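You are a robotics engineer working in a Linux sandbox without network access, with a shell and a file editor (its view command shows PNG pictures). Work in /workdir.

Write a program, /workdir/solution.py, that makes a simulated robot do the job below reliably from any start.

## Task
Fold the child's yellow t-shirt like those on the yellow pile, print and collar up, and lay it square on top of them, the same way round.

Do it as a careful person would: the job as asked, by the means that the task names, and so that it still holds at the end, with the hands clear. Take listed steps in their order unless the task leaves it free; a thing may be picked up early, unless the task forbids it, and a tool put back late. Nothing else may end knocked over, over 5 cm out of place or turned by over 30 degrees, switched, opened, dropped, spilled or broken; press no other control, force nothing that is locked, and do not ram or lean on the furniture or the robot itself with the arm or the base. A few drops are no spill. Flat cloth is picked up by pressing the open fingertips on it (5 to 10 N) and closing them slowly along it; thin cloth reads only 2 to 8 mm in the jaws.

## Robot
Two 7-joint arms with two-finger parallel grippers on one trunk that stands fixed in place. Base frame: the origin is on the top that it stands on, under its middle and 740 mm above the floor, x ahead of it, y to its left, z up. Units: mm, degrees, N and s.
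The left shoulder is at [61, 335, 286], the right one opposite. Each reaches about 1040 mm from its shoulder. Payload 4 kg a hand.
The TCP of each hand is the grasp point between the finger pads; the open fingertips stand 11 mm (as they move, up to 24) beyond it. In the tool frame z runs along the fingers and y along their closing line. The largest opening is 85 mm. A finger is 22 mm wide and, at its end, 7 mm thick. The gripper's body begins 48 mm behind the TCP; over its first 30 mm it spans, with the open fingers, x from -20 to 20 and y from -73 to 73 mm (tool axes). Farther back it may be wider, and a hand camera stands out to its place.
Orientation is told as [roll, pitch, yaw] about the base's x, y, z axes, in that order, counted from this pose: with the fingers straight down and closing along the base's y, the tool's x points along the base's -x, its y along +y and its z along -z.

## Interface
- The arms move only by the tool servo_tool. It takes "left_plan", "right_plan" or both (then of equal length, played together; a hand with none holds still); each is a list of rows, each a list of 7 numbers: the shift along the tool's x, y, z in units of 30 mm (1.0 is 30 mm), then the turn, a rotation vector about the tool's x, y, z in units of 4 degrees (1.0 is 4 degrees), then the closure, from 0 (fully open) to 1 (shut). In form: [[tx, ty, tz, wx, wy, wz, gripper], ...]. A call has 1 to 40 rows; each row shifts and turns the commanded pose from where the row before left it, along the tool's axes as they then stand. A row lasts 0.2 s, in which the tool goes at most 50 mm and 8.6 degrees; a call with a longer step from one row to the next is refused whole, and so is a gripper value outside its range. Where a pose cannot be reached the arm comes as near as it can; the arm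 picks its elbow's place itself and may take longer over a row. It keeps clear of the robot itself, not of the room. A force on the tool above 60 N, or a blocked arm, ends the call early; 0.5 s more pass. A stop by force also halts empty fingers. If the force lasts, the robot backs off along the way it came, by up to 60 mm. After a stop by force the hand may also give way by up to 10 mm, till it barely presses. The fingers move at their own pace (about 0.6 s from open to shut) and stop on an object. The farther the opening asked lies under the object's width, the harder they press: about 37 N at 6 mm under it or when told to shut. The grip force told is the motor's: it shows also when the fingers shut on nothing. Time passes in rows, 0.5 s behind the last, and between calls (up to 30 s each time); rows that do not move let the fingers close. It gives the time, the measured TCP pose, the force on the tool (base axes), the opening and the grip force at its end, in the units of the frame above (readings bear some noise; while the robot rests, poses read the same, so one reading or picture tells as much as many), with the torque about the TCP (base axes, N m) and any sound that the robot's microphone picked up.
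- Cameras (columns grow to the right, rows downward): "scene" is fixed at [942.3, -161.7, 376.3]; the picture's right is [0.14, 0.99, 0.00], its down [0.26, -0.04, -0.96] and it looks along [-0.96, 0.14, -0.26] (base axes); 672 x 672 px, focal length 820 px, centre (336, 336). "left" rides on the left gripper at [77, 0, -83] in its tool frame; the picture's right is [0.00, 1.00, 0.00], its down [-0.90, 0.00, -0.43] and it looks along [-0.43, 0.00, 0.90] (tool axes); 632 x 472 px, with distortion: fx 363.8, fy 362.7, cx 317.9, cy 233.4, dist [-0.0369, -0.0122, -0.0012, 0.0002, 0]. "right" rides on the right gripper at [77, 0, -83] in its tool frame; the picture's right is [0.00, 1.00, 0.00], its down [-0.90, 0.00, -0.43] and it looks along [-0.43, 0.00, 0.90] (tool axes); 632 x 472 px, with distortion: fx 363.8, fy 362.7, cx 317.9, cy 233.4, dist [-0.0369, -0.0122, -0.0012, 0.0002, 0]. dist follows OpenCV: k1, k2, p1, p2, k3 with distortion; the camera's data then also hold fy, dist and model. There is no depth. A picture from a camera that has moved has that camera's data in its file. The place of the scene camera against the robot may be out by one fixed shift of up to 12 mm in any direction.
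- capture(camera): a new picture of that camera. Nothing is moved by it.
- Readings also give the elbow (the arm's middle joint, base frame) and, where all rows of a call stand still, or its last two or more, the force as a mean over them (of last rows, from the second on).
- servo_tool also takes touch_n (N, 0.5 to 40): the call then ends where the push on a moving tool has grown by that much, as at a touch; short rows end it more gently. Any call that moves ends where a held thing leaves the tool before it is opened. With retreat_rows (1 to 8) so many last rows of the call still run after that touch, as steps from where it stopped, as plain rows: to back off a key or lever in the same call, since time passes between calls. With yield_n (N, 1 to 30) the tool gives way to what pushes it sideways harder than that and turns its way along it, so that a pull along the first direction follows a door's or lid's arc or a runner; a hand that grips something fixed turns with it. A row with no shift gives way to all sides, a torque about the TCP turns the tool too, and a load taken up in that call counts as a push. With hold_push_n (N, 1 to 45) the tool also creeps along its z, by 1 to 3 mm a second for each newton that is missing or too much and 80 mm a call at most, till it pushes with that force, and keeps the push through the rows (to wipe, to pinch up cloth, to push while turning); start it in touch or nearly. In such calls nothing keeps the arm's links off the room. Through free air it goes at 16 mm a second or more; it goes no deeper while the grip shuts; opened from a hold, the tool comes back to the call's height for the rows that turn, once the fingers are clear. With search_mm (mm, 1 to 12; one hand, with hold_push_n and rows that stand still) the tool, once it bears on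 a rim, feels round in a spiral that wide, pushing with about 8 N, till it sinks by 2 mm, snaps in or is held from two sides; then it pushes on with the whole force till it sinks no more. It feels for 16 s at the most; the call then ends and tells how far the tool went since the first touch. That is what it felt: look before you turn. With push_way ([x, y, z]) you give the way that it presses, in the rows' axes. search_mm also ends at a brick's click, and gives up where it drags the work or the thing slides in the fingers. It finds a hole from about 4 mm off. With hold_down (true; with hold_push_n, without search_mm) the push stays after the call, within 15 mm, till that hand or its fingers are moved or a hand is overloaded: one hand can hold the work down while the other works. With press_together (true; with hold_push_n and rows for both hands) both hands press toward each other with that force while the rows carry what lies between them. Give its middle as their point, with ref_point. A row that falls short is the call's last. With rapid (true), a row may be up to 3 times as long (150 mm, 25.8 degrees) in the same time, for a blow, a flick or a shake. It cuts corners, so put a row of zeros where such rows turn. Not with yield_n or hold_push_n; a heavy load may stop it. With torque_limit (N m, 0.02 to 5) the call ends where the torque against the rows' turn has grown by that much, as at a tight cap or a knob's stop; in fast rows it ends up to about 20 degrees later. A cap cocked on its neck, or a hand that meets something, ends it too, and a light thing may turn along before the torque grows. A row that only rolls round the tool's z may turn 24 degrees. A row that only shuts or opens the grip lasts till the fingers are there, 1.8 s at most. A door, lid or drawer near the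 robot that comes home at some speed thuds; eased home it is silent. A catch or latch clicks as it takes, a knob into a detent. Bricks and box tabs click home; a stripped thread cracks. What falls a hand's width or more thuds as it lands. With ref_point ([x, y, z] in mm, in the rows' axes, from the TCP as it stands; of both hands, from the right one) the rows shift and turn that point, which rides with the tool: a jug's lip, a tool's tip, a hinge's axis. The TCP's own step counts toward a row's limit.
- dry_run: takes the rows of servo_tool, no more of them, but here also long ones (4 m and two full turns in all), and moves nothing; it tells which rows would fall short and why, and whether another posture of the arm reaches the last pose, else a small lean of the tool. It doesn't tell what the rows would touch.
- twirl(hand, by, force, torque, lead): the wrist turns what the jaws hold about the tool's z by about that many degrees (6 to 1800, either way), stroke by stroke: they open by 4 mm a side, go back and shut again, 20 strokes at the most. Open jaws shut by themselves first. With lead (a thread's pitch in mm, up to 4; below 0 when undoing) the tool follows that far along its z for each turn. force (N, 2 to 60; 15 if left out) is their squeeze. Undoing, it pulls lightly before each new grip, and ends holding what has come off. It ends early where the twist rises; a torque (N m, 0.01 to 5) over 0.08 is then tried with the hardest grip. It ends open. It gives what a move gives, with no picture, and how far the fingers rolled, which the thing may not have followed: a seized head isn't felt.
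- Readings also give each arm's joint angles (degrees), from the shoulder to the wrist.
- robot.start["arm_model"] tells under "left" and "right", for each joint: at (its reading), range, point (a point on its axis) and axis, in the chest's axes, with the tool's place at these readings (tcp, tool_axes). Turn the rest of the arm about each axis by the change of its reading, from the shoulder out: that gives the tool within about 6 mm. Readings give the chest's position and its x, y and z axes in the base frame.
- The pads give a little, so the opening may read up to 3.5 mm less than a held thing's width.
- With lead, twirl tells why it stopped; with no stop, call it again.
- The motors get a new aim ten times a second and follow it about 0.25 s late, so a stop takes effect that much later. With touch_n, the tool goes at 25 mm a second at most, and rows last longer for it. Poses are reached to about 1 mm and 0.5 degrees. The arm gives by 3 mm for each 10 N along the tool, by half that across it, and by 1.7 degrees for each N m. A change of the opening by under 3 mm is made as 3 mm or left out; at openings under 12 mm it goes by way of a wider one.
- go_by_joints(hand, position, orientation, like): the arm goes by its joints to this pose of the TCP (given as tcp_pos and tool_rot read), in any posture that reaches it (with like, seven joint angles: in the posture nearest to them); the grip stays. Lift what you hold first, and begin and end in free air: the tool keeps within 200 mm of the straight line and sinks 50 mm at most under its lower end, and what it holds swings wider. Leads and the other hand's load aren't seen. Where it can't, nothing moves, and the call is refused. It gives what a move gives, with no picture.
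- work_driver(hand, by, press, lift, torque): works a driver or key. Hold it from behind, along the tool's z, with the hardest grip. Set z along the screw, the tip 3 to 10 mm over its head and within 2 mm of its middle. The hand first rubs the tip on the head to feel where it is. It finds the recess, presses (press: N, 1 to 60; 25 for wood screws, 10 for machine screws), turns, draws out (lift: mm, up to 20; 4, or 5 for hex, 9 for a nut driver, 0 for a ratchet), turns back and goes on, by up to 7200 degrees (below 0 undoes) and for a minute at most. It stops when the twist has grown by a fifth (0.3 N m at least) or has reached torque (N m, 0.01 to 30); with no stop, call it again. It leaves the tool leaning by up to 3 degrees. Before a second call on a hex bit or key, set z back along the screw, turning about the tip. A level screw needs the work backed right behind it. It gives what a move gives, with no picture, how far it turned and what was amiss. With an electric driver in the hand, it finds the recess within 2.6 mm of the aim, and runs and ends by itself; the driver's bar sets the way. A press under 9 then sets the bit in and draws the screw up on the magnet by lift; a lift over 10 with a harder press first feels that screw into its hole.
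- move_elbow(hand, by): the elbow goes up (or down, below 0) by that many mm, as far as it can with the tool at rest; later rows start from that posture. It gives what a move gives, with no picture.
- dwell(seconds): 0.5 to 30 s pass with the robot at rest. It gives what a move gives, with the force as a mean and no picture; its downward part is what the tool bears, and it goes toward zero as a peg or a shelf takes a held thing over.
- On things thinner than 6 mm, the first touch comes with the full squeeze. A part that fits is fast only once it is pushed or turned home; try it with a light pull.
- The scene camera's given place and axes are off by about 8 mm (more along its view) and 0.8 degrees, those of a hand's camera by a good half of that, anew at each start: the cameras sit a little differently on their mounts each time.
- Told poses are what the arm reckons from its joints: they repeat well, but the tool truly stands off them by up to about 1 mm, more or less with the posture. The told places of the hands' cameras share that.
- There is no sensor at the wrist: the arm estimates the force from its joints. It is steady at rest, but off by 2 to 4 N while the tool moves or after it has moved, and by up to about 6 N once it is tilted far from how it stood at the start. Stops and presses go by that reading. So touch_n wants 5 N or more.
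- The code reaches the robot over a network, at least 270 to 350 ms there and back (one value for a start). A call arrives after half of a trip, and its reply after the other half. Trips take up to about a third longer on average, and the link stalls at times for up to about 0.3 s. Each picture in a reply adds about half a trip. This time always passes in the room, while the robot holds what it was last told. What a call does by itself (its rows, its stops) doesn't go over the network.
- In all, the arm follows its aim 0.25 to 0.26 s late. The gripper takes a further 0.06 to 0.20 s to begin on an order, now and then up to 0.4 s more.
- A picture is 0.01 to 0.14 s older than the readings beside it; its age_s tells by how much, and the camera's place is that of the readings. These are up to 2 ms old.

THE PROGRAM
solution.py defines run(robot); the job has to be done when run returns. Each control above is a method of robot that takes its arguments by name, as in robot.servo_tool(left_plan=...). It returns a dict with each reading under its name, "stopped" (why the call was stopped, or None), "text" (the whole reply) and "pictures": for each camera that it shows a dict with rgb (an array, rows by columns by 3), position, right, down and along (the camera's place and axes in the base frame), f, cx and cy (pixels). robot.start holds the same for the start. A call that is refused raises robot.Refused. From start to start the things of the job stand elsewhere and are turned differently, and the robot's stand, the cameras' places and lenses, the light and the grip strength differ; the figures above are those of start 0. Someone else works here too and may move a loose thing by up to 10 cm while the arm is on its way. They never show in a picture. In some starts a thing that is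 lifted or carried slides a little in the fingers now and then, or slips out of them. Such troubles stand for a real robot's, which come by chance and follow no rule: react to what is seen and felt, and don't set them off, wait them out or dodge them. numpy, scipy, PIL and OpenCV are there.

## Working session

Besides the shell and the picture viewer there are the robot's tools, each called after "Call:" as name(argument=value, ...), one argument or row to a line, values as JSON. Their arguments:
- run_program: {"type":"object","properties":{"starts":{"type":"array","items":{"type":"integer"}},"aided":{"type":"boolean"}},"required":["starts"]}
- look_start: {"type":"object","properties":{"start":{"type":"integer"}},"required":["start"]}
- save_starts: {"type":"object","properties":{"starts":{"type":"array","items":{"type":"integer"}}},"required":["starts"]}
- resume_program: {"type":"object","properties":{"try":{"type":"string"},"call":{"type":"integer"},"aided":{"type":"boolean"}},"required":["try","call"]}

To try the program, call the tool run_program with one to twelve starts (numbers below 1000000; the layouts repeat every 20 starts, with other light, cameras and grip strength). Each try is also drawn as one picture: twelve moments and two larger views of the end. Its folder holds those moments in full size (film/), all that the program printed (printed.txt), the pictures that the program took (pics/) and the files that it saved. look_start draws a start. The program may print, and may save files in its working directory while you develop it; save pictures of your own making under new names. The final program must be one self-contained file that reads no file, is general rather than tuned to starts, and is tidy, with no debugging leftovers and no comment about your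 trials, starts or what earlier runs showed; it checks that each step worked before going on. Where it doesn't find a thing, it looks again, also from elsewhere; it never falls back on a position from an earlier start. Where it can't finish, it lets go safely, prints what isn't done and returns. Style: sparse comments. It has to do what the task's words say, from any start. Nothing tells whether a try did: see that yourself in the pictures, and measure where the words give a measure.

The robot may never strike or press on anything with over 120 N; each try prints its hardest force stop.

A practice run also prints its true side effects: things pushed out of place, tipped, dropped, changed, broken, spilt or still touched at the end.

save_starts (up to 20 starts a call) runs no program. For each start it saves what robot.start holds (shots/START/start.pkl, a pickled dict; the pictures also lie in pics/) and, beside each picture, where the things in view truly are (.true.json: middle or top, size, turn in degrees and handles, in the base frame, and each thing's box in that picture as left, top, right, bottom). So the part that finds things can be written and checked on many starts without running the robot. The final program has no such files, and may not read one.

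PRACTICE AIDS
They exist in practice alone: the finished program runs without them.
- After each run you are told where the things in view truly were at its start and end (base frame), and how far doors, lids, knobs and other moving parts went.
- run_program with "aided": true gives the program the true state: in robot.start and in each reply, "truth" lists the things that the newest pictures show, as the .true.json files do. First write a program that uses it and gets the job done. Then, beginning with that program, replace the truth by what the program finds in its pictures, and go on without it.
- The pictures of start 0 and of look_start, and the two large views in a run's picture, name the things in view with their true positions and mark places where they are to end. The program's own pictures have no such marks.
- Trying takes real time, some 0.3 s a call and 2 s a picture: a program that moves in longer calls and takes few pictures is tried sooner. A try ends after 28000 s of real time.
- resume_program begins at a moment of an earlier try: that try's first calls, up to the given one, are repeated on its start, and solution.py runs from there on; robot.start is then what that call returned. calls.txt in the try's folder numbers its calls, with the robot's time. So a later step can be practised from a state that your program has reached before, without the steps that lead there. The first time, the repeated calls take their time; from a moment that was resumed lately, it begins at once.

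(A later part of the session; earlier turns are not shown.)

```bash
cd /workdir && ls && ls dev && ls runs | tail -20 && wc -l dev/main.py && cat dev/main.py
```

```text
dev
pics
runs
shots
solution.py
start0
v
build.sh
e1.py
e2.py
e3.py
e4.py
e5.py
e6.py
ends.py
hook.py
lib0.py
main.py
sheet.py
t1.py
t2.py
t3.py
tops.py
var.py
vis.py
009_start20
009_start22
009_start40
009_start42
009_start60
009_start62
009_start80
009_start82
010_start0
010_start1
010_start11
010_start12
010_start15
010_start18
010_start2
010_start3
010_start4
010_start6
010_start7
010_start8
774 dev/main.py
"""Folds a t-shirt that lies print down and lays it, print up, on the pile beside it.

Both sides go in, the hem goes up to the collar, the packet is turned half round under
the fingertips, and both hands lift it by its fold and turn it over onto the pile.
"""
import cv2
import numpy as np
from scipy import ndimage, optimize, spatial, stats
from scipy.spatial.transform import Rotation

HANDS = ("left", "right")
SIDE = {"left": 1, "right": -1}
UP = np.array([0.0, 0.0, 1.0])
DOWN = np.diag([-1.0, 1.0, -1.0])

SHOULDER = {h: np.array([61.0, 335.0 * SIDE[h], 286.0]) for h in HANDS}
WRIST_BEHIND_TIPS = 334
WRIST_REACH = (274, 695)
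REST_JOINTS = [-25, 28, -35, 95, 18, 62, 135]
SPLAY = 21  # outward lean that keeps the cameras of two facing hands apart

GRID_ORIGIN = np.array([0, -520])
GRID = np.stack(np.meshgrid(np.arange(680.0), np.arange(1180.0), indexing="ij"), -1) + GRID_ORIGIN

V = dict(bite=25, sbite=24, hbite=20, hk=0.65, hend=18, tbite=30, tth=7, lean=11, bulge=0.1, tilt=20, drag=45, tend=16, tbrush=30, tdip=0, over=5, chest=8, narrow=2, back=5)


class Trouble(Exception):
    """A step did not work, and may be tried again."""


class CannotFinish(Exception):
    """The job has to be left undone."""


# ---------------------------------------------------------------- geometry

def turn(axis, degrees):
    return Rotation.from_rotvec(np.asarray(axis) / np.linalg.norm(axis) * degrees, degrees=True).as_matrix()


def tool(yaw=0, pitch=0, roll=0):
    return Rotation.from_euler("xyz", [roll, pitch, yaw], degrees=True).as_matrix() @ DOWN


def closure(width):
    return float(np.clip(1 - width / 85, 0, 1))


def tips_beyond_tcp(width):
    return np.sqrt(57.15 ** 2 - (width / 2 - 6) ** 2) - 32.97


def tips_at(point, R, width, inward=None):
    """Pose with the fingertips' lowest corner at point; with inward, that of the finger on that side."""
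    point = point + UP * 11 * abs(R[2, 0])
    if inward is not None:
        point = point - R[:, 1] * np.sign(R[:, 1] @ inward) * width / 2
    return point - R[:, 2] * tips_beyond_tcp(width), R, closure(width)


class Frame:
    """Axes on the table: a along the garment, b to the left of a."""

    def __init__(self, origin, yaw):
        self.origin = np.array([origin[0], origin[1], 0.0])
        self.yaw = yaw
        self.a = np.array([np.cos(np.radians(yaw)), np.sin(np.radians(yaw)), 0.0])
        self.b = np.cross(UP, self.a)

    def at(self, a, b, z=0):
        return self.origin + a * self.a + b * self.b + z * UP

    def local(self, points):
        offset = np.asarray(points)[..., :2] - self.origin[:2]
        return offset @ self.a[:2], offset @ self.b[:2]


def out_of_reach(hand, point, R):
    distance = np.linalg.norm(point - R[:, 2] * WRIST_BEHIND_TIPS - SHOULDER[hand])
    return max(0, WRIST_REACH[0] - distance, distance - WRIST_REACH[1])


def upright(hand, point, F, roll, pitch=0):
    """Rotation of a hand that closes along F.b, as near to pitch as the arm reaches, and its pitch."""
    def rotation(p):
        return turn(F.a, roll) @ tool(F.yaw, p)

    best = min(range(-30, 46), key=lambda p: abs(p - pitch) + 10 * out_of_reach(hand, point, rotation(p)))
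    return rotation(best), best


def facing(points, F, pitch):
    """Rotations of two facing hands that close along F.a, as near to pitch as the arms reach."""
    def rotation(hand, pitch, splay):
        return turn(F.b, pitch) @ turn(F.a, -SIDE[hand] * splay) @ tool(F.yaw + SIDE[hand] * 90)

    def cost(hand, p, splay):
        beyond = out_of_reach(hand, points[hand], rotation(hand, p, splay))
        return (p - pitch) ** 2 + 3 * (splay - SPLAY) ** 2 + 100 * beyond ** 2

    found = {h: optimize.minimize(lambda x: cost(h, *x), [pitch, SPLAY], bounds=[(-20, 45), (SPLAY, 45)]).x
             for h in HANDS}
    return {h: rotation(h, *found[h]) for h in HANDS}


# ---------------------------------------------------------------- arms

class Arms:
    """Moves the hands through poses (position, rotation, closure) given in the base frame."""

    def __init__(self, robot):
        self.robot = robot
        self.now = robot.start
        self.aim = {h: self.measured(h) + (closure(self.width(h)),) for h in HANDS}

    def measured(self, hand):
        roll, pitch, yaw = self.now[hand + "_tool_rot"]
        return np.array(self.now[hand + "_tcp_pos"], float), tool(yaw, pitch, roll)

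    def width(self, hand):
        return self.now[hand + "_gripper_width"]

    def shifted(self, hand, by, grip=None):
        position, R, closed = self.aim[hand]
        return position + by, R, closed if grip is None else grip

    def rows(self, ways, step):
        rows, at = {h: [] for h in ways}, dict(self.aim)
        for goals in zip(*ways.values()):
            goals = dict(zip(ways, goals))
            shift = {h: goals[h][0] - at[h][0] for h in ways}
            spin = {h: Rotation.from_matrix(at[h][1].T @ goals[h][1]).as_rotvec(degrees=True) for h in ways}
            count = int(max(max(np.linalg.norm(shift[h]) / step, np.linalg.norm(spin[h]) / 8.3) for h in ways)) + 1
            for h in ways:
                for i in range(count):
                    R = at[h][1] @ Rotation.from_rotvec(spin[h] * i / count, degrees=True).as_matrix()
                    grip = at[h][2] + (goals[h][2] - at[h][2]) * (i + 1) / count
                    rows[h].append([*(R.T @ shift[h] / count / 30), *(spin[h] / count / 4), min(max(grip, 0), 1)])
            at.update(goals)
        return rows

    def move(self, ways, step=45, **options):
        """Plays hand -> poses. Returns whether an asked-for touch ended the move."""
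        rows = self.rows(ways, step)
        for first in range(0, len(next(iter(rows.values()))), 40):
            plans = {h + "_plan": rows[h][first:first + 40] for h in ways}
            try:
                self.now = self.robot.servo_tool(**plans, **options)
            except self.robot.Refused as refusal:
                self.resume({h: self.aim[h][2] for h in ways})
                raise Trouble(f"a move was refused ({refusal})")
            short = "out of reach" in self.now["text"]
            if self.now["stopped"] or short:
                self.resume({h: rows[h][first:first + 40][-1][6] for h in ways})
            if self.now["stopped"]:
                if "touch_n" in options:
                    return True
                raise Trouble(f"a move was stopped ({self.now['stopped']})")
            if short:
                log("SHORT", self.now["text"])
                if any(np.linalg.norm(self.aim[h][0] - ways[h][-1][0]) > 15 for h in ways):
                    raise Trouble("a pose was out of reach")
                return False
        self.aim.update({h: ways[h][-1] for h in ways})
        return False

    def resume(self, grips):
        for hand, grip in grips.items():
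            self.aim[hand] = self.measured(hand) + (grip,)

    def rest(self, hands=HANDS):
        """Takes the hands to their own sides and the arms to their usual posture."""
        for hand in hands:
            position, yaw = np.array([430.0, 360.0 * SIDE[hand], 240.0]), 35 * SIDE[hand]
            if np.abs(np.subtract(self.now[hand + "_joint angles"], REST_JOINTS)).max() < 20 \
                    and np.linalg.norm(self.aim[hand][0] - position) < 5:
                continue
            try:
                self.now = self.robot.go_by_joints(hand=hand, position=list(position), orientation=[0, 0, yaw],
                                                   like=REST_JOINTS)
                self.resume({hand: self.aim[hand][2]})
                if not self.now["stopped"]:
                    self.aim[hand] = (position, tool(yaw), self.aim[hand][2])
            except self.robot.Refused as refusal:
                log("REFUSED", refusal)
                self.move({hand: [(position, tool(yaw), self.aim[hand][2])]})

    def touch(self, hand, point, R, start):
        """Lowers the open fingertips onto what lies at point and returns their height."""
        self.move({hand: [tips_at(point + UP * (start + 70), R, 85), tips_at(point + UP * start, R, 85)]})
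        if not self.move({hand: [tips_at(point - UP * 2, R, 85)]}, step=3, touch_n=6):
            raise Trouble("the fingertips felt nothing")
        return self.aim[hand][0][2] - tips_beyond_tcp(85)

    def pinch(self, points, R, bite, inward, height, thickness):
        """One finger pins the cloth at the point while the other sweeps the edge up against it."""
        def pose(hand, above, share):
            return tips_at(points[hand] + UP * (height[hand] + above), R[hand], (bite[hand] + 8) * share, inward)

        self.move({h: [pose(h, 10, 1)] for h in points})
        self.move({h: [pose(h, 0, 1)] for h in points}, step=6)
        say(self, "down")
        self.move({h: [pose(h, 0, max(0, (5.5 - i) / 5.5))[:2] + pose(h, 0, (6 - i) / 5)[2:]
                       for i in range(1, 7)] for h in points})
        say(self, "shut")
        if min(self.width(h) for h in points) < thickness:
            self.let_go({h: points[h] + UP * (height[h] + 6) for h in points}, R, -inward, width=30)
            raise Trouble("the fingers did not catch the cloth's edge")

    def carry(self, ways, step):
        """Moves with the cloth in hand; if a hand loses it, takes the rest back the same way."""
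        ways_back = {h: [self.aim[h]] + ways[h] for h in ways}
        try:
            self.move(ways, step)
            if min(self.width(h) for h in ways) < 0.6:
                raise Trouble("the cloth slipped out of the fingers")
        except Trouble as trouble:
            log("CARRY", trouble); say(self, "lost")
            distance = sum(np.linalg.norm([pose[0] - self.aim[h][0] for pose in ways_back[h]], axis=1) for h in ways)
            self.move({h: ways_back[h][distance.argmin()::-1] for h in ways}, step)
            raise

    def let_go(self, points, R, way, brush=35, dip=2, width=20):
        """Opens, and strokes the pinched edge flat on the way out."""
        self.move({h: [tips_at(points[h] + way, R[h], 0)[:2] + (closure(width),),
                       tips_at(points[h] + way * 5, R[h], width),
                       tips_at(points[h] + way * (5 + brush) / 2 - UP * dip, R[h], width),
                       tips_at(points[h] + way * brush - UP * dip, R[h], width),
                       tips_at(points[h] + way * (brush + 10) + UP * 35, R[h], width)] for h in points})

    def withdraw(self):
        """Opens what is shut and lifts the hands clear."""
        shut = {h: [self.shifted(h, UP * 3, closure(35))] * 2 for h in HANDS if self.aim[h][2] > closure(15)}
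        if shut:
            self.move(shut)
        low = {h: [self.shifted(h, UP * (170 - self.aim[h][0][2]))] for h in HANDS if self.aim[h][0][2] < 150}
        if low:
            self.move(low)


# ---------------------------------------------------------------- vision

def camera_pose(picture, fix):
    axes = np.stack([picture["right"], picture["down"], picture["along"]], 1)
    return picture["position"] + axes @ fix[:3], axes @ Rotation.from_rotvec(fix[3:], degrees=True).as_matrix()


def from_above(picture, z, fix):
    """The picture laid onto the level z at 1 mm a pixel; black where the camera does not see."""
    position, axes = camera_pose(picture, fix)
    rays = (np.dstack([GRID, np.full(GRID.shape[:2], z)]) - position) @ axes
    depth = np.maximum(rays[..., 2], 1)
    x, y = rays[..., 0] / depth, rays[..., 1] / depth
    k1, k2, p1, p2, k3 = picture.get("dist", np.zeros(5))
    r2 = np.minimum(x * x + y * y, 2)
    scale = 1 + r2 * (k1 + r2 * (k2 + r2 * k3))
    u = picture["cx"] + picture["f"] * (x * scale + 2 * p1 * x * y + p2 * (r2 + 2 * x * x))
    v = picture["cy"] + picture.get("fy", picture["f"]) * (y * scale + p1 * (r2 + 2 * y * y) + 2 * p2 * x * y)
    u[r2 >= 2] = -9
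    rgb = cv2.GaussianBlur(np.ascontiguousarray(picture["rgb"]), (0, 0), 0.7)
    return cv2.remap(rgb, u.astype(np.float32), v.astype(np.float32), cv2.INTER_LINEAR)


def colours(image):
    """Masks of the yellow cloth with its red print, of the print alone, and of the grey table."""
    r, g, b = np.moveaxis(image.astype(np.float32) + 1, -1, 0)
    warm = (b < 0.72 * g) & (r > 35)
    cloth_tone = np.median((g / r)[warm]) if warm.any() else 0.8
    printed = (g < 0.85 * cloth_tone * r) & (r > 45)
    grey = (b > 0.8 * g) & (g > 0.8 * r)
    return warm | printed, printed, grey & (g > 0.45 * np.median(g[grey & (g > 8)]))


def table_end(picture):
    """x of the table's far edge at y = 0, and its slope."""
    grey = colours(from_above(picture, 0, np.zeros(6)))[2]
    labels, _ = ndimage.label(ndimage.binary_opening(grey, np.ones((5, 5))))
    table = labels == np.bincount(labels[labels > 0]).argmax()
    columns = [j for j in range(0, table.shape[1], 4) if table[:, j].sum() > 20]
    ends = np.array([np.flatnonzero(table[:, j])[-1] for j in columns]) + GRID_ORIGIN[0]
    ys = np.array(columns) + GRID_ORIGIN[1]
    lines = [(x, s) for s in np.arange(-0.15, 0.15, 0.005) for x in np.unique(np.round(ends - s * ys))]
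    return max(lines, key=lambda line: np.sum(np.abs(ends - line[0] - line[1] * ys) < 2))


def profile(out, across, low, high):
    """How far an outline reaches in each narrow band between low and high."""
    bands = [(c, out[np.abs(across - c) <= 2]) for c in np.arange(low, high, 4)]
    found = np.array([(c, values.max()) for c, values in bands if len(values)])
    if len(found) < 4:
        raise Trouble("a garment's outline has no straight edges")
    return found.T


class View:
    """A hand camera's picture laid onto the level z, without what lies past the table's end."""

    def __init__(self, picture, fix, z, table):
        self.picture, self.fix, self.z = picture, fix, z
        self.image = from_above(picture, z, fix)
        position, _ = camera_pose(picture, fix)
        ground = position[:2] + (GRID - position[:2]) * position[2] / (position[2] - z)
        on_table = ground[..., 0] <= table[0] + table[1] * ground[..., 1] + 1
        self.cloth, self.printed, self.grey = colours(self.image * on_table[..., None])

    def patches(self):
        labels, count = ndimage.label(ndimage.binary_opening(self.cloth, np.ones((7, 7))))
        areas = np.bincount(labels.ravel())
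        return [Patch(ndimage.binary_fill_holes(labels == i), self) for i in range(1, count + 1) if areas[i] > 6000]

    def find_again(self, patch):
        """The turn (about its middle) and shift that the patch has had since it was seen; None if it lies still."""
        steps = np.arange(-120, 121, 4)
< truncated lines 362-530 >
...ook("left", [x + 70, y + 150], 290, 3).patches() if p.area > 50000]
        eyes.fix["left"] = mount_error(shirt, others, False)

        shirt.square(0)
        if shirt.a[np.abs(shirt.b).argmax()] > -shirt.length / 2:
            raise CannotFinish("the shirt does not lie with its collar toward the robot")
        self.half_width, self.full_length = shirt.width / 2, shirt.length
        self.spot = shirt.frame.at(-165, 0)
        self.see_pile([350, y + 320])
        self.crease = self.pile.width / 2 - V["narrow"]
        arms.rest(["left"])

    def see_pile(self, spot):
        pile = self.eyes.find("pile", "left", spot, 290, 30, lambda p: p.has_print() and 15000 < p.area < 50000)
        pile.square(0)
        if pile.frame.local(pile.print_points)[0].mean() < -pile.length / 2:
            raise CannotFinish("the pile's collars do not point toward the robot")
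        self.pile = pile
        log("PILE", pile.frame.at(-pile.length / 2, 0).round(1), round(pile.frame.yaw, 1), round(pile.length), round(pile.width))

    def see_shirt(self):
        def find(height, z):
            return self.eyes.find("shirt", "right", self.spot, height, z, lambda p: p.area > 15000 and not p.has_print())

        shirt = find(260, 13) if self.folded else find(335, 3)
        shirt.square(self.heading)
        if self.folded != (max(shirt.length, shirt.width) < 0.72 * self.full_length):
            self.folded = not self.folded
            shirt = (find(260, 13) if self.folded else find(335, 3)).square(self.heading)
        if self.folded:
            shirt.square(shirt.fold_heading(self.heading))
        self.shirt, self.heading = shirt, shirt.frame.yaw
        self.spot = shirt.frame.at(-shirt.length / 2, 0) + [0 if self.folded else 30, 0, 0]
        log("SHIRT", self.folded, shirt.frame.origin.round(1), round(shirt.frame.yaw, 1), round(shirt.length), round(shirt.width), round(shirt.area / shirt.length / shirt.width, 2))

    def centre_line(self):
        """Frame at the hem, on the line from the middle of the neck to the middle of the open shirt's hem."""
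        shirt = self.shirt
        neck = shirt.b[shirt.a < 9 - shirt.length]
        neck = (neck.min() + neck.max()) / 2
        hem = min([0] + [s * (shirt.side_at(s, -25) - self.half_width) for s in (1, -1)], key=lambda b: abs(b - neck))
        hem = hem if abs(hem - neck) < 18 else neck
        return Frame(shirt.frame.at(0, hem), shirt.frame.yaw + np.degrees(np.arctan2(hem - neck, shirt.length)))

    def loose_edges(self, side):
        """For each hand, the place (a, b) on the edge where that side still lies outside its crease."""
        a, b = self.centre_line().local(self.shirt.outline)
        b = b * side
        sleeve, hem = HANDS[::side]
        tip = np.argmax(np.where(a < -0.5 * self.full_length, b, 0))
        corner = np.argmax(np.where(a > -0.35 * self.full_length, b + 0.15 * a, -np.inf))
        hem_end = a[(b > b[corner] - 35) & (b < b[corner] - 15)].max(initial=a[corner])
        along = min(a[corner], hem_end - 20)
        edges = {sleeve: (a[tip] + 2, b[tip]), hem: (along, np.median(profile(b, a, along - 10, along + 10)[1]))}
        log("EDGES", side, np.round(list(edges.values())).tolist(), round(self.crease))
        return {h: edge for h, edge in edges.items() if edge[1] > self.crease + 24}

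    # -- handling

    def grasp(self, points, R, bite, inward, height, thickness, via):
        """Comes down over the grips, makes sure that the shirt lies where it was seen, and pinches."""
        arms = self.arms
        arms.rest()
        arms.move({h: [tips_at(points[h] + via[h] + UP * 110, R[h], bite[h] + 8, inward),
                       tips_at(points[h] + UP * 55, R[h], bite[h] + 8, inward)] for h in points})
        if self.eyes.view("right" if "right" in points else "left", self.shirt.view.z).find_again(self.shirt):
            raise Trouble("the shirt was moved")
        arms.pinch(points, R, bite, inward, height, thickness)

    def grasp_end(self, F, ends, across, bite, pitch, inward, height, thickness):
        points = {h: F.at(ends[h], across[h]) + inward * bite for h in HANDS}
        R = facing(points, F, pitch)
        self.grasp(points, R, dict.fromkeys(HANDS, bite), inward, dict.fromkeys(HANDS, height), thickness,
                   {h: SIDE[h] * F.b * 70 + F.a * 20 for h in HANDS})
        return R

    def fold_side(self, side, attempt):
        arms, F, edges = self.arms, self.centre_line(), self.loose_edges(side)
        sleeve = HANDS[::side][0]
        inward = -side * F.b
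        bite = {h: (V["sbite"] if h == sleeve else V["bite"]) + 3 * attempt for h in edges}
        points = {h: F.at(a, side * (b - bite[h])) for h, (a, b) in edges.items()}
        R, pitch = {}, {}
        for h in edges:
            R[h], pitch[h] = upright(h, points[h], F, -4 * side)
        self.grasp(points, R, bite, inward, {h: 0.5 * (h == sleeve) - 0.4 * attempt for h in edges}, 0.6,
                   {h: F.a * 40 * (h == sleeve) for h in edges})

        # The far side is left room for the fingers by drawing the shirt away from the pile.
        gap = spatial.cKDTree(self.pile.outline).query(self.shirt.outline)[0].min()
        draw = -inward * max(0, 50 - gap) * (side < 0 and len(edges) == 2)
        ways = {h: [tips_at(points[h] + draw + UP * 5, R[h], 0)] for h in edges}
        for t in np.linspace(0, 1, 13)[1:]:
            for h, (a, b) in edges.items():
                radius = b - bite[h] - self.crease
                slack, low = (16, 14 + 2 * side) if h == sleeve else (V["over"], 12)
                points[h] = draw + F.at(a, side * (self.crease + radius * np.cos(np.pi * t) + slack * t),
                                        4 + 0.55 * max(radius, 0) * np.sin(np.pi * t) + (low - 4) * min(1, 3 * t))
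                R[h], _ = upright(h, points[h], F, -4 * side * (1 - t), pitch[h] * (1 - t))
                ways[h].append(tips_at(points[h], R[h], 0))
        arms.carry(ways, 35)
        say(arms, "over")
        arms.let_go(points, R, inward)
        arms.move({h: [arms.shifted(h, UP * 100 + (F.a * 20 - inward * 90 if h == sleeve else inward * 150))]
                   for h in edges})

    def fold_half(self, attempt):
        arms, shirt = self.arms, self.shirt
        F, bite = shirt.frame, V["hbite"] + 3 * attempt
        across = {h: SIDE[h] * max(67, shirt.width / 2 - 23) for h in HANDS}
        R = self.grasp_end(F, {h: shirt.end_at(across[h]) for h in HANDS}, across, bite, 8, -F.a, 2 - 0.5 * attempt, 1)

        # The strip is first drawn outward, so that the hands can stay upright over the collar.
        chest = self.pile.length + V["chest"]
        fold_x = min(460, self.eyes.table_x(F.origin[1]) - 35)
        draw = max(15, fold_x - F.at(chest - 15 - shirt.length, 0)[0])
        crease, radius = draw + chest - shirt.length, shirt.length - chest - bite
        ways = {h: [tips_at(F.at(draw * t - bite, across[h], 15), R[h], 0) for t in (0.2, 0.6, 1)] for h in HANDS}
        for t in np.linspace(0, 1, 15)[1:]:
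            points = {h: F.at(crease + radius * np.cos(np.pi * t) + 14 * t, across[h],
                              15 + V["hk"] * radius * np.sin(np.pi * t) + (V["hend"] - 15) * t) for h in HANDS}
            R = facing(points, F, 8 * (1 - t))
            for h in HANDS:
                ways[h].append(tips_at(points[h], R[h], 0))
        arms.carry(ways, 35)
        say(arms, "half")
        arms.let_go(points, R, -F.a)
        arms.move({h: [arms.shifted(h, F.a * 80 + SIDE[h] * F.b * 70 + UP * 110)] for h in HANDS})
        self.spot, self.folded = F.at(crease - chest / 2, 0), True

    def lifting_place(self):
        """Where the middle of the packet's fold should lie for both hands to reach it well."""
        y = min(0, self.pile.outline[:, 1].min() - self.shirt.width / 2 - 45)
        return np.array([min(340, self.eyes.table_x(y) - self.size + 25), y, 0])

    def ready_to_lift(self):
        F = self.shirt.frame
        off = F.origin - self.lifting_place()
        return abs(F.yaw - 180) < 12 and -25 < off[0] < 60 and abs(off[1]) < 35

    def turn_round(self, attempt):
        """Presses on the packet, turns its fold toward the robot and slides it to the lifting place."""
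        arms, shirt = self.arms, self.shirt
        middle = shirt.frame.at(-self.size / 2, 0)
        goal = self.lifting_place() + [self.size / 2 + 5, 0, 0]
        by = (180 - shirt.frame.yaw + 270) % 360 - 270
        by += np.clip(by / 20, -3, 3)
        start = np.clip(0, -200 - by, 0) if by < -100 else -60
        R = tool(start)
        arms.rest(["left"])
        arms.move({"right": [tips_at(middle + UP * 100, R, 85)]})
        if self.eyes.view("right", shirt.view.z).find_again(shirt):
            raise Trouble("the shirt was moved")
        height = arms.touch("right", middle, R, 35) - 1
        if height > 22:
            raise Trouble("the fingers did not land on the packet")
        way = [tips_at(middle + UP * height, tool(start + t), 85) for t in np.linspace(0, by, int(abs(by) / 6) + 2)]
        way.append(tips_at(goal + UP * height, tool(start + by), 85))
        self.spot, self.heading = goal - [15, 0, 0], 180
        arms.move({"right": way}, step=15)
        say(arms, "spun")
        arms.move({"right": [arms.shifted("right", UP * 40), arms.shifted("right", UP * 130)]}, step=30)
        arms.rest(["right"])

    def measure_pile(self):
        arms = self.arms
        self.see_pile(self.pile.middle)
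        F = self.pile.frame
        point, R = F.at(-0.35 * self.pile.length, 0), tool(F.yaw + 90)
        R = turn(F.b, min(range(30), key=lambda p: p + 10 * out_of_reach("left", point + UP * 35, turn(F.b, p) @ tool(F.yaw)))) @ tool(F.yaw)
        top = arms.touch("left", point, R, 75)
        arms.withdraw()
        log("TOP", top)
        if top < 12:
            raise Trouble("the fingers did not land on the pile")
        return top

    def lay_on_pile(self, attempt):
        arms, shirt = self.arms, self.shirt
        top = self.measure_pile()
        F = Frame(shirt.frame.origin, shirt.frame.yaw - 180)
        bite, pile = V["tbite"] + 3 * attempt, self.pile
        across = {h: SIDE[h] * max(67, shirt.width / 2 - 24) for h in HANDS}
        self.grasp_end(F, {h: -shirt.end_at(-across[h]) for h in HANDS}, across, bite, -V["lean"], F.a,
                       V["tth"] - attempt, 4.5 - attempt)
        length = self.size + 8
        hang = length - 0.7 * bite
        poses = []

        def add(frame, z, pitch):
            points = {h: frame.at(0, across[h], z) for h in HANDS}
            poses.append((points, facing(points, frame, pitch)))

        def play(step):
            arms.carry({h: [tips_at(points[h], R[h], 0) for points, R in poses] for h in HANDS}, step)
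            last = poses[-1]
            poses.clear()
            return last

        def swing(start, G, drag):
            end = G.at(-length / 2 - V["back"] - drag, 0)
            for t in np.linspace(0, 1, 15):
                t = t * t * (3 - 2 * t)
                add(Frame(start.origin + (end - start.origin) * t, start.yaw + (G.yaw - start.yaw) * t), top + hang + 20, 0)
            return Frame(end, G.yaw)

        def room(G):
            return np.clip(G.at(-length / 2 - V["back"], 0)[0] - 145, 15, V["drag"])

        for t in np.linspace(0, 1, 8)[1:]:
            lifted = Frame(F.at(bite + 0.7 * hang * (1 - np.cos(t * np.pi / 2)), 0), F.yaw)
            add(lifted, 12 + (hang - 10) * np.sin(t * np.pi / 2), -V["lean"] * (1 - t))
        G = Frame(pile.frame.at(-pile.length / 2, 0), pile.frame.yaw)
        over = swing(lifted, G, room(G))
        play(30)
        say(arms, "hang")
        moved = self.eyes.view("right", pile.view.z).find_again(pile)
        if moved:
            log("PILE MOVED", moved)
            G = Frame(G.origin[:2] + moved[1], G.yaw + moved[0])
            swing(over, G, room(G))
        arms.robot.capture(camera="scene")

        # The collar comes down short of its place, and is drawn in so that both halves lie taut.
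        drag = room(G)
        for t in np.linspace(0, 1, 15):
            forward = V["bulge"] * np.sin(t * np.pi / 2) + (1 - V["bulge"]) * t
            high = V["bulge"] * np.cos(t * np.pi / 2) + (1 - V["bulge"]) * (1 - t)
            add(Frame(G.at(hang * forward - length / 2 - V["back"] - drag * (1 - t), 0), G.yaw),
                top + V["tend"] * t - 0.7 * drag * (1 - t) + hang * high, V["tilt"] * t)
        points, R = play(25)
        say(arms, "laid")
        self.target = G
        arms.let_go(points, R, G.a, V["tbrush"], V["tdip"], 30)
        arms.move({h: [arms.shifted(h, SIDE[h] * G.b * 50 + UP * 110 - G.a * 30)] for h in HANDS})

    def check_pile(self):
        G, pile = self.target, self.pile
        stack = self.eyes.find("pile", "left", G.origin, 290, 48, Patch.has_print)
        say(self.arms, "end")
        a, b = G.local(stack.outline)
        beyond = [a.max() - pile.length / 2, -a.min() - pile.length / 2, b.max() - pile.width / 2, -b.min() - pile.width / 2]
        log("BEYOND", np.round(beyond))
        if max(beyond) > 30:
            raise CannotFinish(f"the shirt lies on the pile, but {max(beyond):.0f} mm past its edge")

    def next_step(self):
        if not self.folded:
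            for side, name in ((-1, "right"), (1, "left")):
                if self.loose_edges(side):
                    return f"folding the {name} side in", lambda attempt: self.fold_side(side, attempt)
            return "folding the hem up", self.fold_half
        if self.shirt.outline[:, 0].max() < self.eyes.table_x(self.shirt.middle[1]) - 14 or self.size is None:
            self.size = self.shirt.length
        if not self.ready_to_lift():
            return "turning the packet round", self.turn_round
        return "laying it on the pile", self.lay_on_pile

    def work(self):
        self.size = self.target = None
        self.survey()
        attempts = {}
        while self.target is None:
            name = "looking at the shirt"
            try:
                self.arms.rest(["left"])
                self.see_shirt()
                name, step = self.next_step()
                step(attempts.get(name, 0))
            except Trouble as trouble:
                print(f"While {name}: {trouble}.")
                self.arms.withdraw()
                self.arms.rest()
            attempts[name] = attempts.get(name, 0) + 1
            if attempts[name] >= 4 and self.target is None:
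                raise CannotFinish(f"{name} did not work")
        self.check_pile()


def run(robot):
    setup()
    job = Job(robot)
    try:
        job.work()
        print("The shirt lies folded on the pile.")
    except (Trouble, CannotFinish) as reason:
        print(f"Not done: the shirt is not folded square on the pile, as {reason}.")
    try:
        job.arms.withdraw()
        job.arms.rest()
    except Trouble as trouble:
        print(f"The hands could not go back to rest: {trouble}.")
```

```bash
cd /workdir && cat dev/hook.py dev/var.py dev/build.sh dev/ends.py
```

```text
import os, time
T0 = time.time()
def log(*a): print(*a, file=open("log.txt", "a"))
def number(): return int(os.getcwd().split("start")[-1].split("_")[0])
def say(s, tag):
    r = s.now
    log(f"[{tag}] t={r['t']} wall={time.time()-T0:.0f}")
    for h in HANDS:
        log("   ", h, r[h+"_tcp_pos"], r[h+"_tool_rot"], "F", r[h+"_wrist_force"], "w", r[h+"_gripper_width"], r[h+"_grip_force"], "J", r[h+"_joint angles"])
    if tag == "end":
        t = s.robot.capture(camera="left").get("truth")
        if t: log("TRUTH", [x for x in t if x["name"] == "yellow t-shirt"])
def setup():
    V.update(VAR.get(number(), {})); log(VAR.get(number(), {}))
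VAR = {}
cd /workdir && cat dev/main.py dev/hook.py dev/var.py > solution.py && python -c "import solution" && date
import sys,glob,re,json; sys.path.insert(0,'/workdir/dev')
from vis import *
# final top view of the pile, with the pile's true box
out,cols,s=sys.argv[1],int(sys.argv[2]),float(sys.argv[3])
PILE={0:(367,256,-1),1:(305,425,-14),2:(357,339,-2),3:(282,363,13),4:(361,334,8),5:(283,353,10),6:(394,356,-22),7:(416,368,9),8:(419,268,0),9:(359,349,12),10:(304,421,-16),11:(351,400,3),12:(358,305,-5),13:(395,359,-17),14:(410,355,14),15:(363,282,10),16:(379,393,-4),17:(364,332,-4),18:(417,229,7),19:(342,262,9)}
ims=[]
for d in sys.argv[4:]:
    k=int(d.split('start')[-1].split('_')[0].strip('/'))
    x,y,yaw=PILE[k%20]
    p=load(sorted(glob.glob(f'{d}/pics/*_left.png'))[-1])
    a,b=np.meshgrid(np.arange(-150,150,1/s),np.arange(-140,140,1/s),indexing='ij')
    c,n=np.cos(np.radians(yaw)),np.sin(np.radians(yaw))
    uv=project(p,np.stack([x+a*c-b*n,y+a*n+b*c,a*0+52],-1)).astype(np.float32)
    im=cv2.remap(p['rgb'],uv[...,0],uv[...,1],cv2.INTER_CUBIC)
    im=np.clip(im*(215/np.percentile(im[...,0],90)),0,255).astype(np.uint8)
    cv2.rectangle(im,(int(50*s),int(50.5*s)),(int(230*s),int(249.5*s)),(0,0,255),1)
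    cv2.putText(im,str(k),(2,16),0,0.6,(255,0,0),2); ims.append(im)
while len(ims)%cols: ims.append(ims[0]*0)
cv2.imwrite(out,np.vstack([np.hstack(ims[i:i+cols]) for i in range(0,len(ims),cols)])[:,:,::-1],[1,90])
```

```bash
cd /workdir && sed -n 355,535p dev/main.py
```

```text
    def square(self, heading):
        """Fits the straight end that faces about along heading, and the sides next to it."""
        grain = np.angle(np.sum((self.normal @ [1, 1j]) ** 4), deg=True) / 4
        F = Frame(self.middle, heading + (grain - heading + 45) % 90 - 45)
        for _ in range(3):
            a, b = F.local(self.outline)
            low, high = max(a.min() + 50, a.max() - 190), a.max() - 20
            left, right = (stats.theilslopes(*profile(s * b, a, low, high)[::-1])[:2] for s in (1, -1))
            sides = [s * (line[1] + line[0] * (low + high) / 2) for s, line in ((1, left), (-1, right))]
            end = stats.theilslopes(*profile(a, b, sides[1] + 15, sides[0] - 15)[::-1])[:2]
            slope = (left[0] - right[0] - 2 * end[0]) / 4
            mid = np.mean(sides)
            reach = end[1] + end[0] * mid
            F = Frame(F.at(reach, mid + slope * (reach - (low + high) / 2)), F.yaw + np.degrees(np.arctan(slope)))
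        self.frame, self.width = F, sides[0] - sides[1]
        self.a, self.b = F.local(self.outline)
        self.length = -self.a.min()
        return self

    def end_at(self, b):
        return np.median(profile(self.a, self.b, b - 10, b + 10)[1])

    def side_at(self, side, a):
        return np.median(profile(side * self.b, self.a, a - 10, a + 10)[1])

    def has_print(self):
        return len(self.print_points) > 0.025 * self.area

    def fold_heading(self, expected):
        """A packet's fold lies opposite the end that shows the seams of hem and collar."""
        lines = np.abs(ndimage.gaussian_laplace(np.log(self.view.image[..., 1] + np.float32(5)), 2))
        seams = []
        for quarter in range(4):
            a, b = self.square(expected + 180 + 90 * quarter).frame.local(GRID)
            seams.append(lines[(a > -50) & (a < -9) & (np.abs(b) < 45)].mean() * (1 if quarter else 1.6))
        return (expected + 90 * np.argmax(seams) + 90) % 360 - 90


def mount_error(reference, patches, same_camera):
    """Shift and turn of a camera on its mount that bring its outlines of one flat thing onto the reference."""
    def outlines(fix):
        return reference.outline_with(fix) if same_camera else reference.outline, [p.outline_with(fix) for p in patches]

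    def gaps(fix, pairs):
        first, others = outlines(fix)
        across = [np.sum((points[i] - first[j]) * reference.normal[j], 1) for points, (i, j) in zip(others, pairs)]
        return np.concatenate(across + [fix / [3, 3, 5, 0.3, 0.3, 0.4]])

    fix = np.zeros(6)
    for limit in (20, 8, 4):
        first, others = outlines(fix)
        pairs = []
        for points, patch in zip(others, patches):
            distance, nearest = spatial.cKDTree(first).query(points)
            alike = np.sum(patch.normal * reference.normal[nearest], 1) > 0.9
            good = np.flatnonzero((distance < limit) & alike)[::4]
            pairs.append((good, nearest[good]))
        fix = optimize.least_squares(gaps, fix, args=(pairs,), loss="soft_l1").x
    log("FIX", fix.round(2).tolist(), np.std(gaps(fix, pairs)).round(2), [len(p[0]) for p in pairs])
    matched = all(len(pair[0]) > 50 for pair in pairs)
    return fix if matched and np.abs(fix[:3]).max() < 20 and np.abs(fix[3:]).max() < 2 else np.zeros(6)


class Eyes:
    def __init__(self, arms):
        self.arms = arms
        self.fix = {h: np.zeros(6) for h in HANDS}
        self.table = None

    def table_x(self, y):
        return self.table[0] + self.table[1] * y

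    def view(self, hand, z):
        picture = self.arms.robot.capture(camera=hand)["pictures"][hand]
        if self.table is None:
            self.table = table_end(picture)
        return View(picture, self.fix[hand], z, self.table)

    def look(self, hand, spot, height, z, yaw=None):
        """A view straight down onto spot."""
        yaw = (45 if hand == "left" else 0) if yaw is None else yaw
        self.arms.rest([h for h in HANDS if h != hand])
        self.arms.move({hand: [(Frame(spot, yaw).at(35, 0, height), tool(yaw, 25), 0.0)]})
        return self.view(hand, z)

    def find(self, name, hand, spot, height, z, fits):
        """The patch nearest to spot that fits, seen from right above it."""
        spot = np.array(spot[:2], float)
        for offset in ([0, 0], [0, -110], [0, 110], [-70, 0], [50, 0]):
            place = spot + offset
            for _ in range(3):
                found = [p for p in self.look(hand, place, height, z).patches() if fits(p)]
                if not found:
                    break
                patch = min(found, key=lambda p: np.linalg.norm(p.middle - spot))
                if np.linalg.norm(patch.middle - place) < 70:
                    return patch
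                place = patch.middle + [20, 0]
        raise CannotFinish(f"the {name} was not found")


# ---------------------------------------------------------------- the job

class Job:
    def __init__(self, robot):
        self.arms = Arms(robot)
        self.eyes = Eyes(self.arms)
        self.spot = np.array([340.0, 0.0])  # where the shirt is expected,
        self.heading = 0.0  # and which way its hem or fold faces
        self.folded = False

    # -- looking

    def survey(self):
        arms, eyes = self.arms, self.eyes
        arms.rest()

        def flat(patch):
            return patch.area > 70000 and not patch.has_print()

        shirt = eyes.find("shirt", "right", self.spot, 335, 3, flat)
        x, y = shirt.middle
        others = [p for spot, height, yaw in (([x + 110, y - 70], 170, 0), ([x + 30, y - 30], 320, -90))
                  for p in eyes.look("right", spot, height, 3, yaw).patches() if p.area > 50000]
        eyes.fix["right"] = mount_error(shirt, others, True)
        shirt.outline = shirt.outline_with(eyes.fix["right"])
        arms.rest()
        others = [p for p in eyes.look("left", [x + 70, y + 150], 290, 3).patches() if p.area > 50000]
        eyes.fix["left"] = mount_error(shirt, others, False)

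        shirt.square(0)
        if shirt.a[np.abs(shirt.b).argmax()] > -shirt.length / 2:
            raise CannotFinish("the shirt does not lie with its collar toward the robot")
        self.half_width, self.full_length = shirt.width / 2, shirt.length
        self.spot = shirt.frame.at(-165, 0)
        self.see_pile([350, y + 320])
        self.crease = self.pile.width / 2 - V["narrow"]
        arms.rest(["left"])

    def see_pile(self, spot):
        pile = self.eyes.find("pile", "left", spot, 290, 30, lambda p: p.has_print() and 15000 < p.area < 50000)
        pile.square(0)
        if pile.frame.local(pile.print_points)[0].mean() < -pile.length / 2:
            raise CannotFinish("the pile's collars do not point toward the robot")
        self.pile = pile
        log("PILE", pile.frame.at(-pile.length / 2, 0).round(1), round(pile.frame.yaw, 1), round(pile.length), round(pile.width))

    def see_shirt(self):
        def find(height, z):
            return self.eyes.find("shirt", "right", self.spot, height, z, lambda p: p.area > 15000 and not p.has_print())

        shirt = find(260, 13) if self.folded else find(335, 3)
        shirt.square(self.heading)
        if self.folded != (max(shirt.length, shirt.width) < 0.72 * self.full_length):
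            self.folded = not self.folded
            shirt = (find(260, 13) if self.folded else find(335, 3)).square(self.heading)
        if self.folded:
            shirt.square(shirt.fold_heading(self.heading))
        self.shirt, self.heading = shirt, shirt.frame.yaw
        self.spot = shirt.frame.at(-shirt.length / 2, 0) + [0 if self.folded else 30, 0, 0]
        log("SHIRT", self.folded, shirt.frame.origin.round(1), round(shirt.frame.yaw, 1), round(shirt.length), round(shirt.width), round(shirt.area / shirt.length / shirt.width, 2))

    def centre_line(self):
        """Frame at the hem, on the line from the middle of the neck to the middle of the open shirt's hem."""
        shirt = self.shirt
        neck = shirt.b[shirt.a < 9 - shirt.length]
        neck = (neck.min() + neck.max()) / 2
        hem = min([0] + [s * (shirt.side_at(s, -25) - self.half_width) for s in (1, -1)], key=lambda b: abs(b - neck))
        hem = hem if abs(hem - neck) < 18 else neck
        return Frame(shirt.frame.at(0, hem), shirt.frame.yaw + np.degrees(np.arctan2(hem - neck, shirt.length)))

    def loose_edges(self, side):
        """For each hand, the place (a, b) on the edge where that side still lies outside its crease."""
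        a, b = self.centre_line().local(self.shirt.outline)
        b = b * side
        sleeve, hem = HANDS[::side]
        tip = np.argmax(np.where(a < -0.5 * self.full_length, b, 0))
        corner = np.argmax(np.where(a > -0.35 * self.full_length, b + 0.15 * a, -np.inf))
        hem_end = a[(b > b[corner] - 35) & (b < b[corner] - 15)].max(initial=a[corner])
        along = min(a[corner], hem_end - 20)
```

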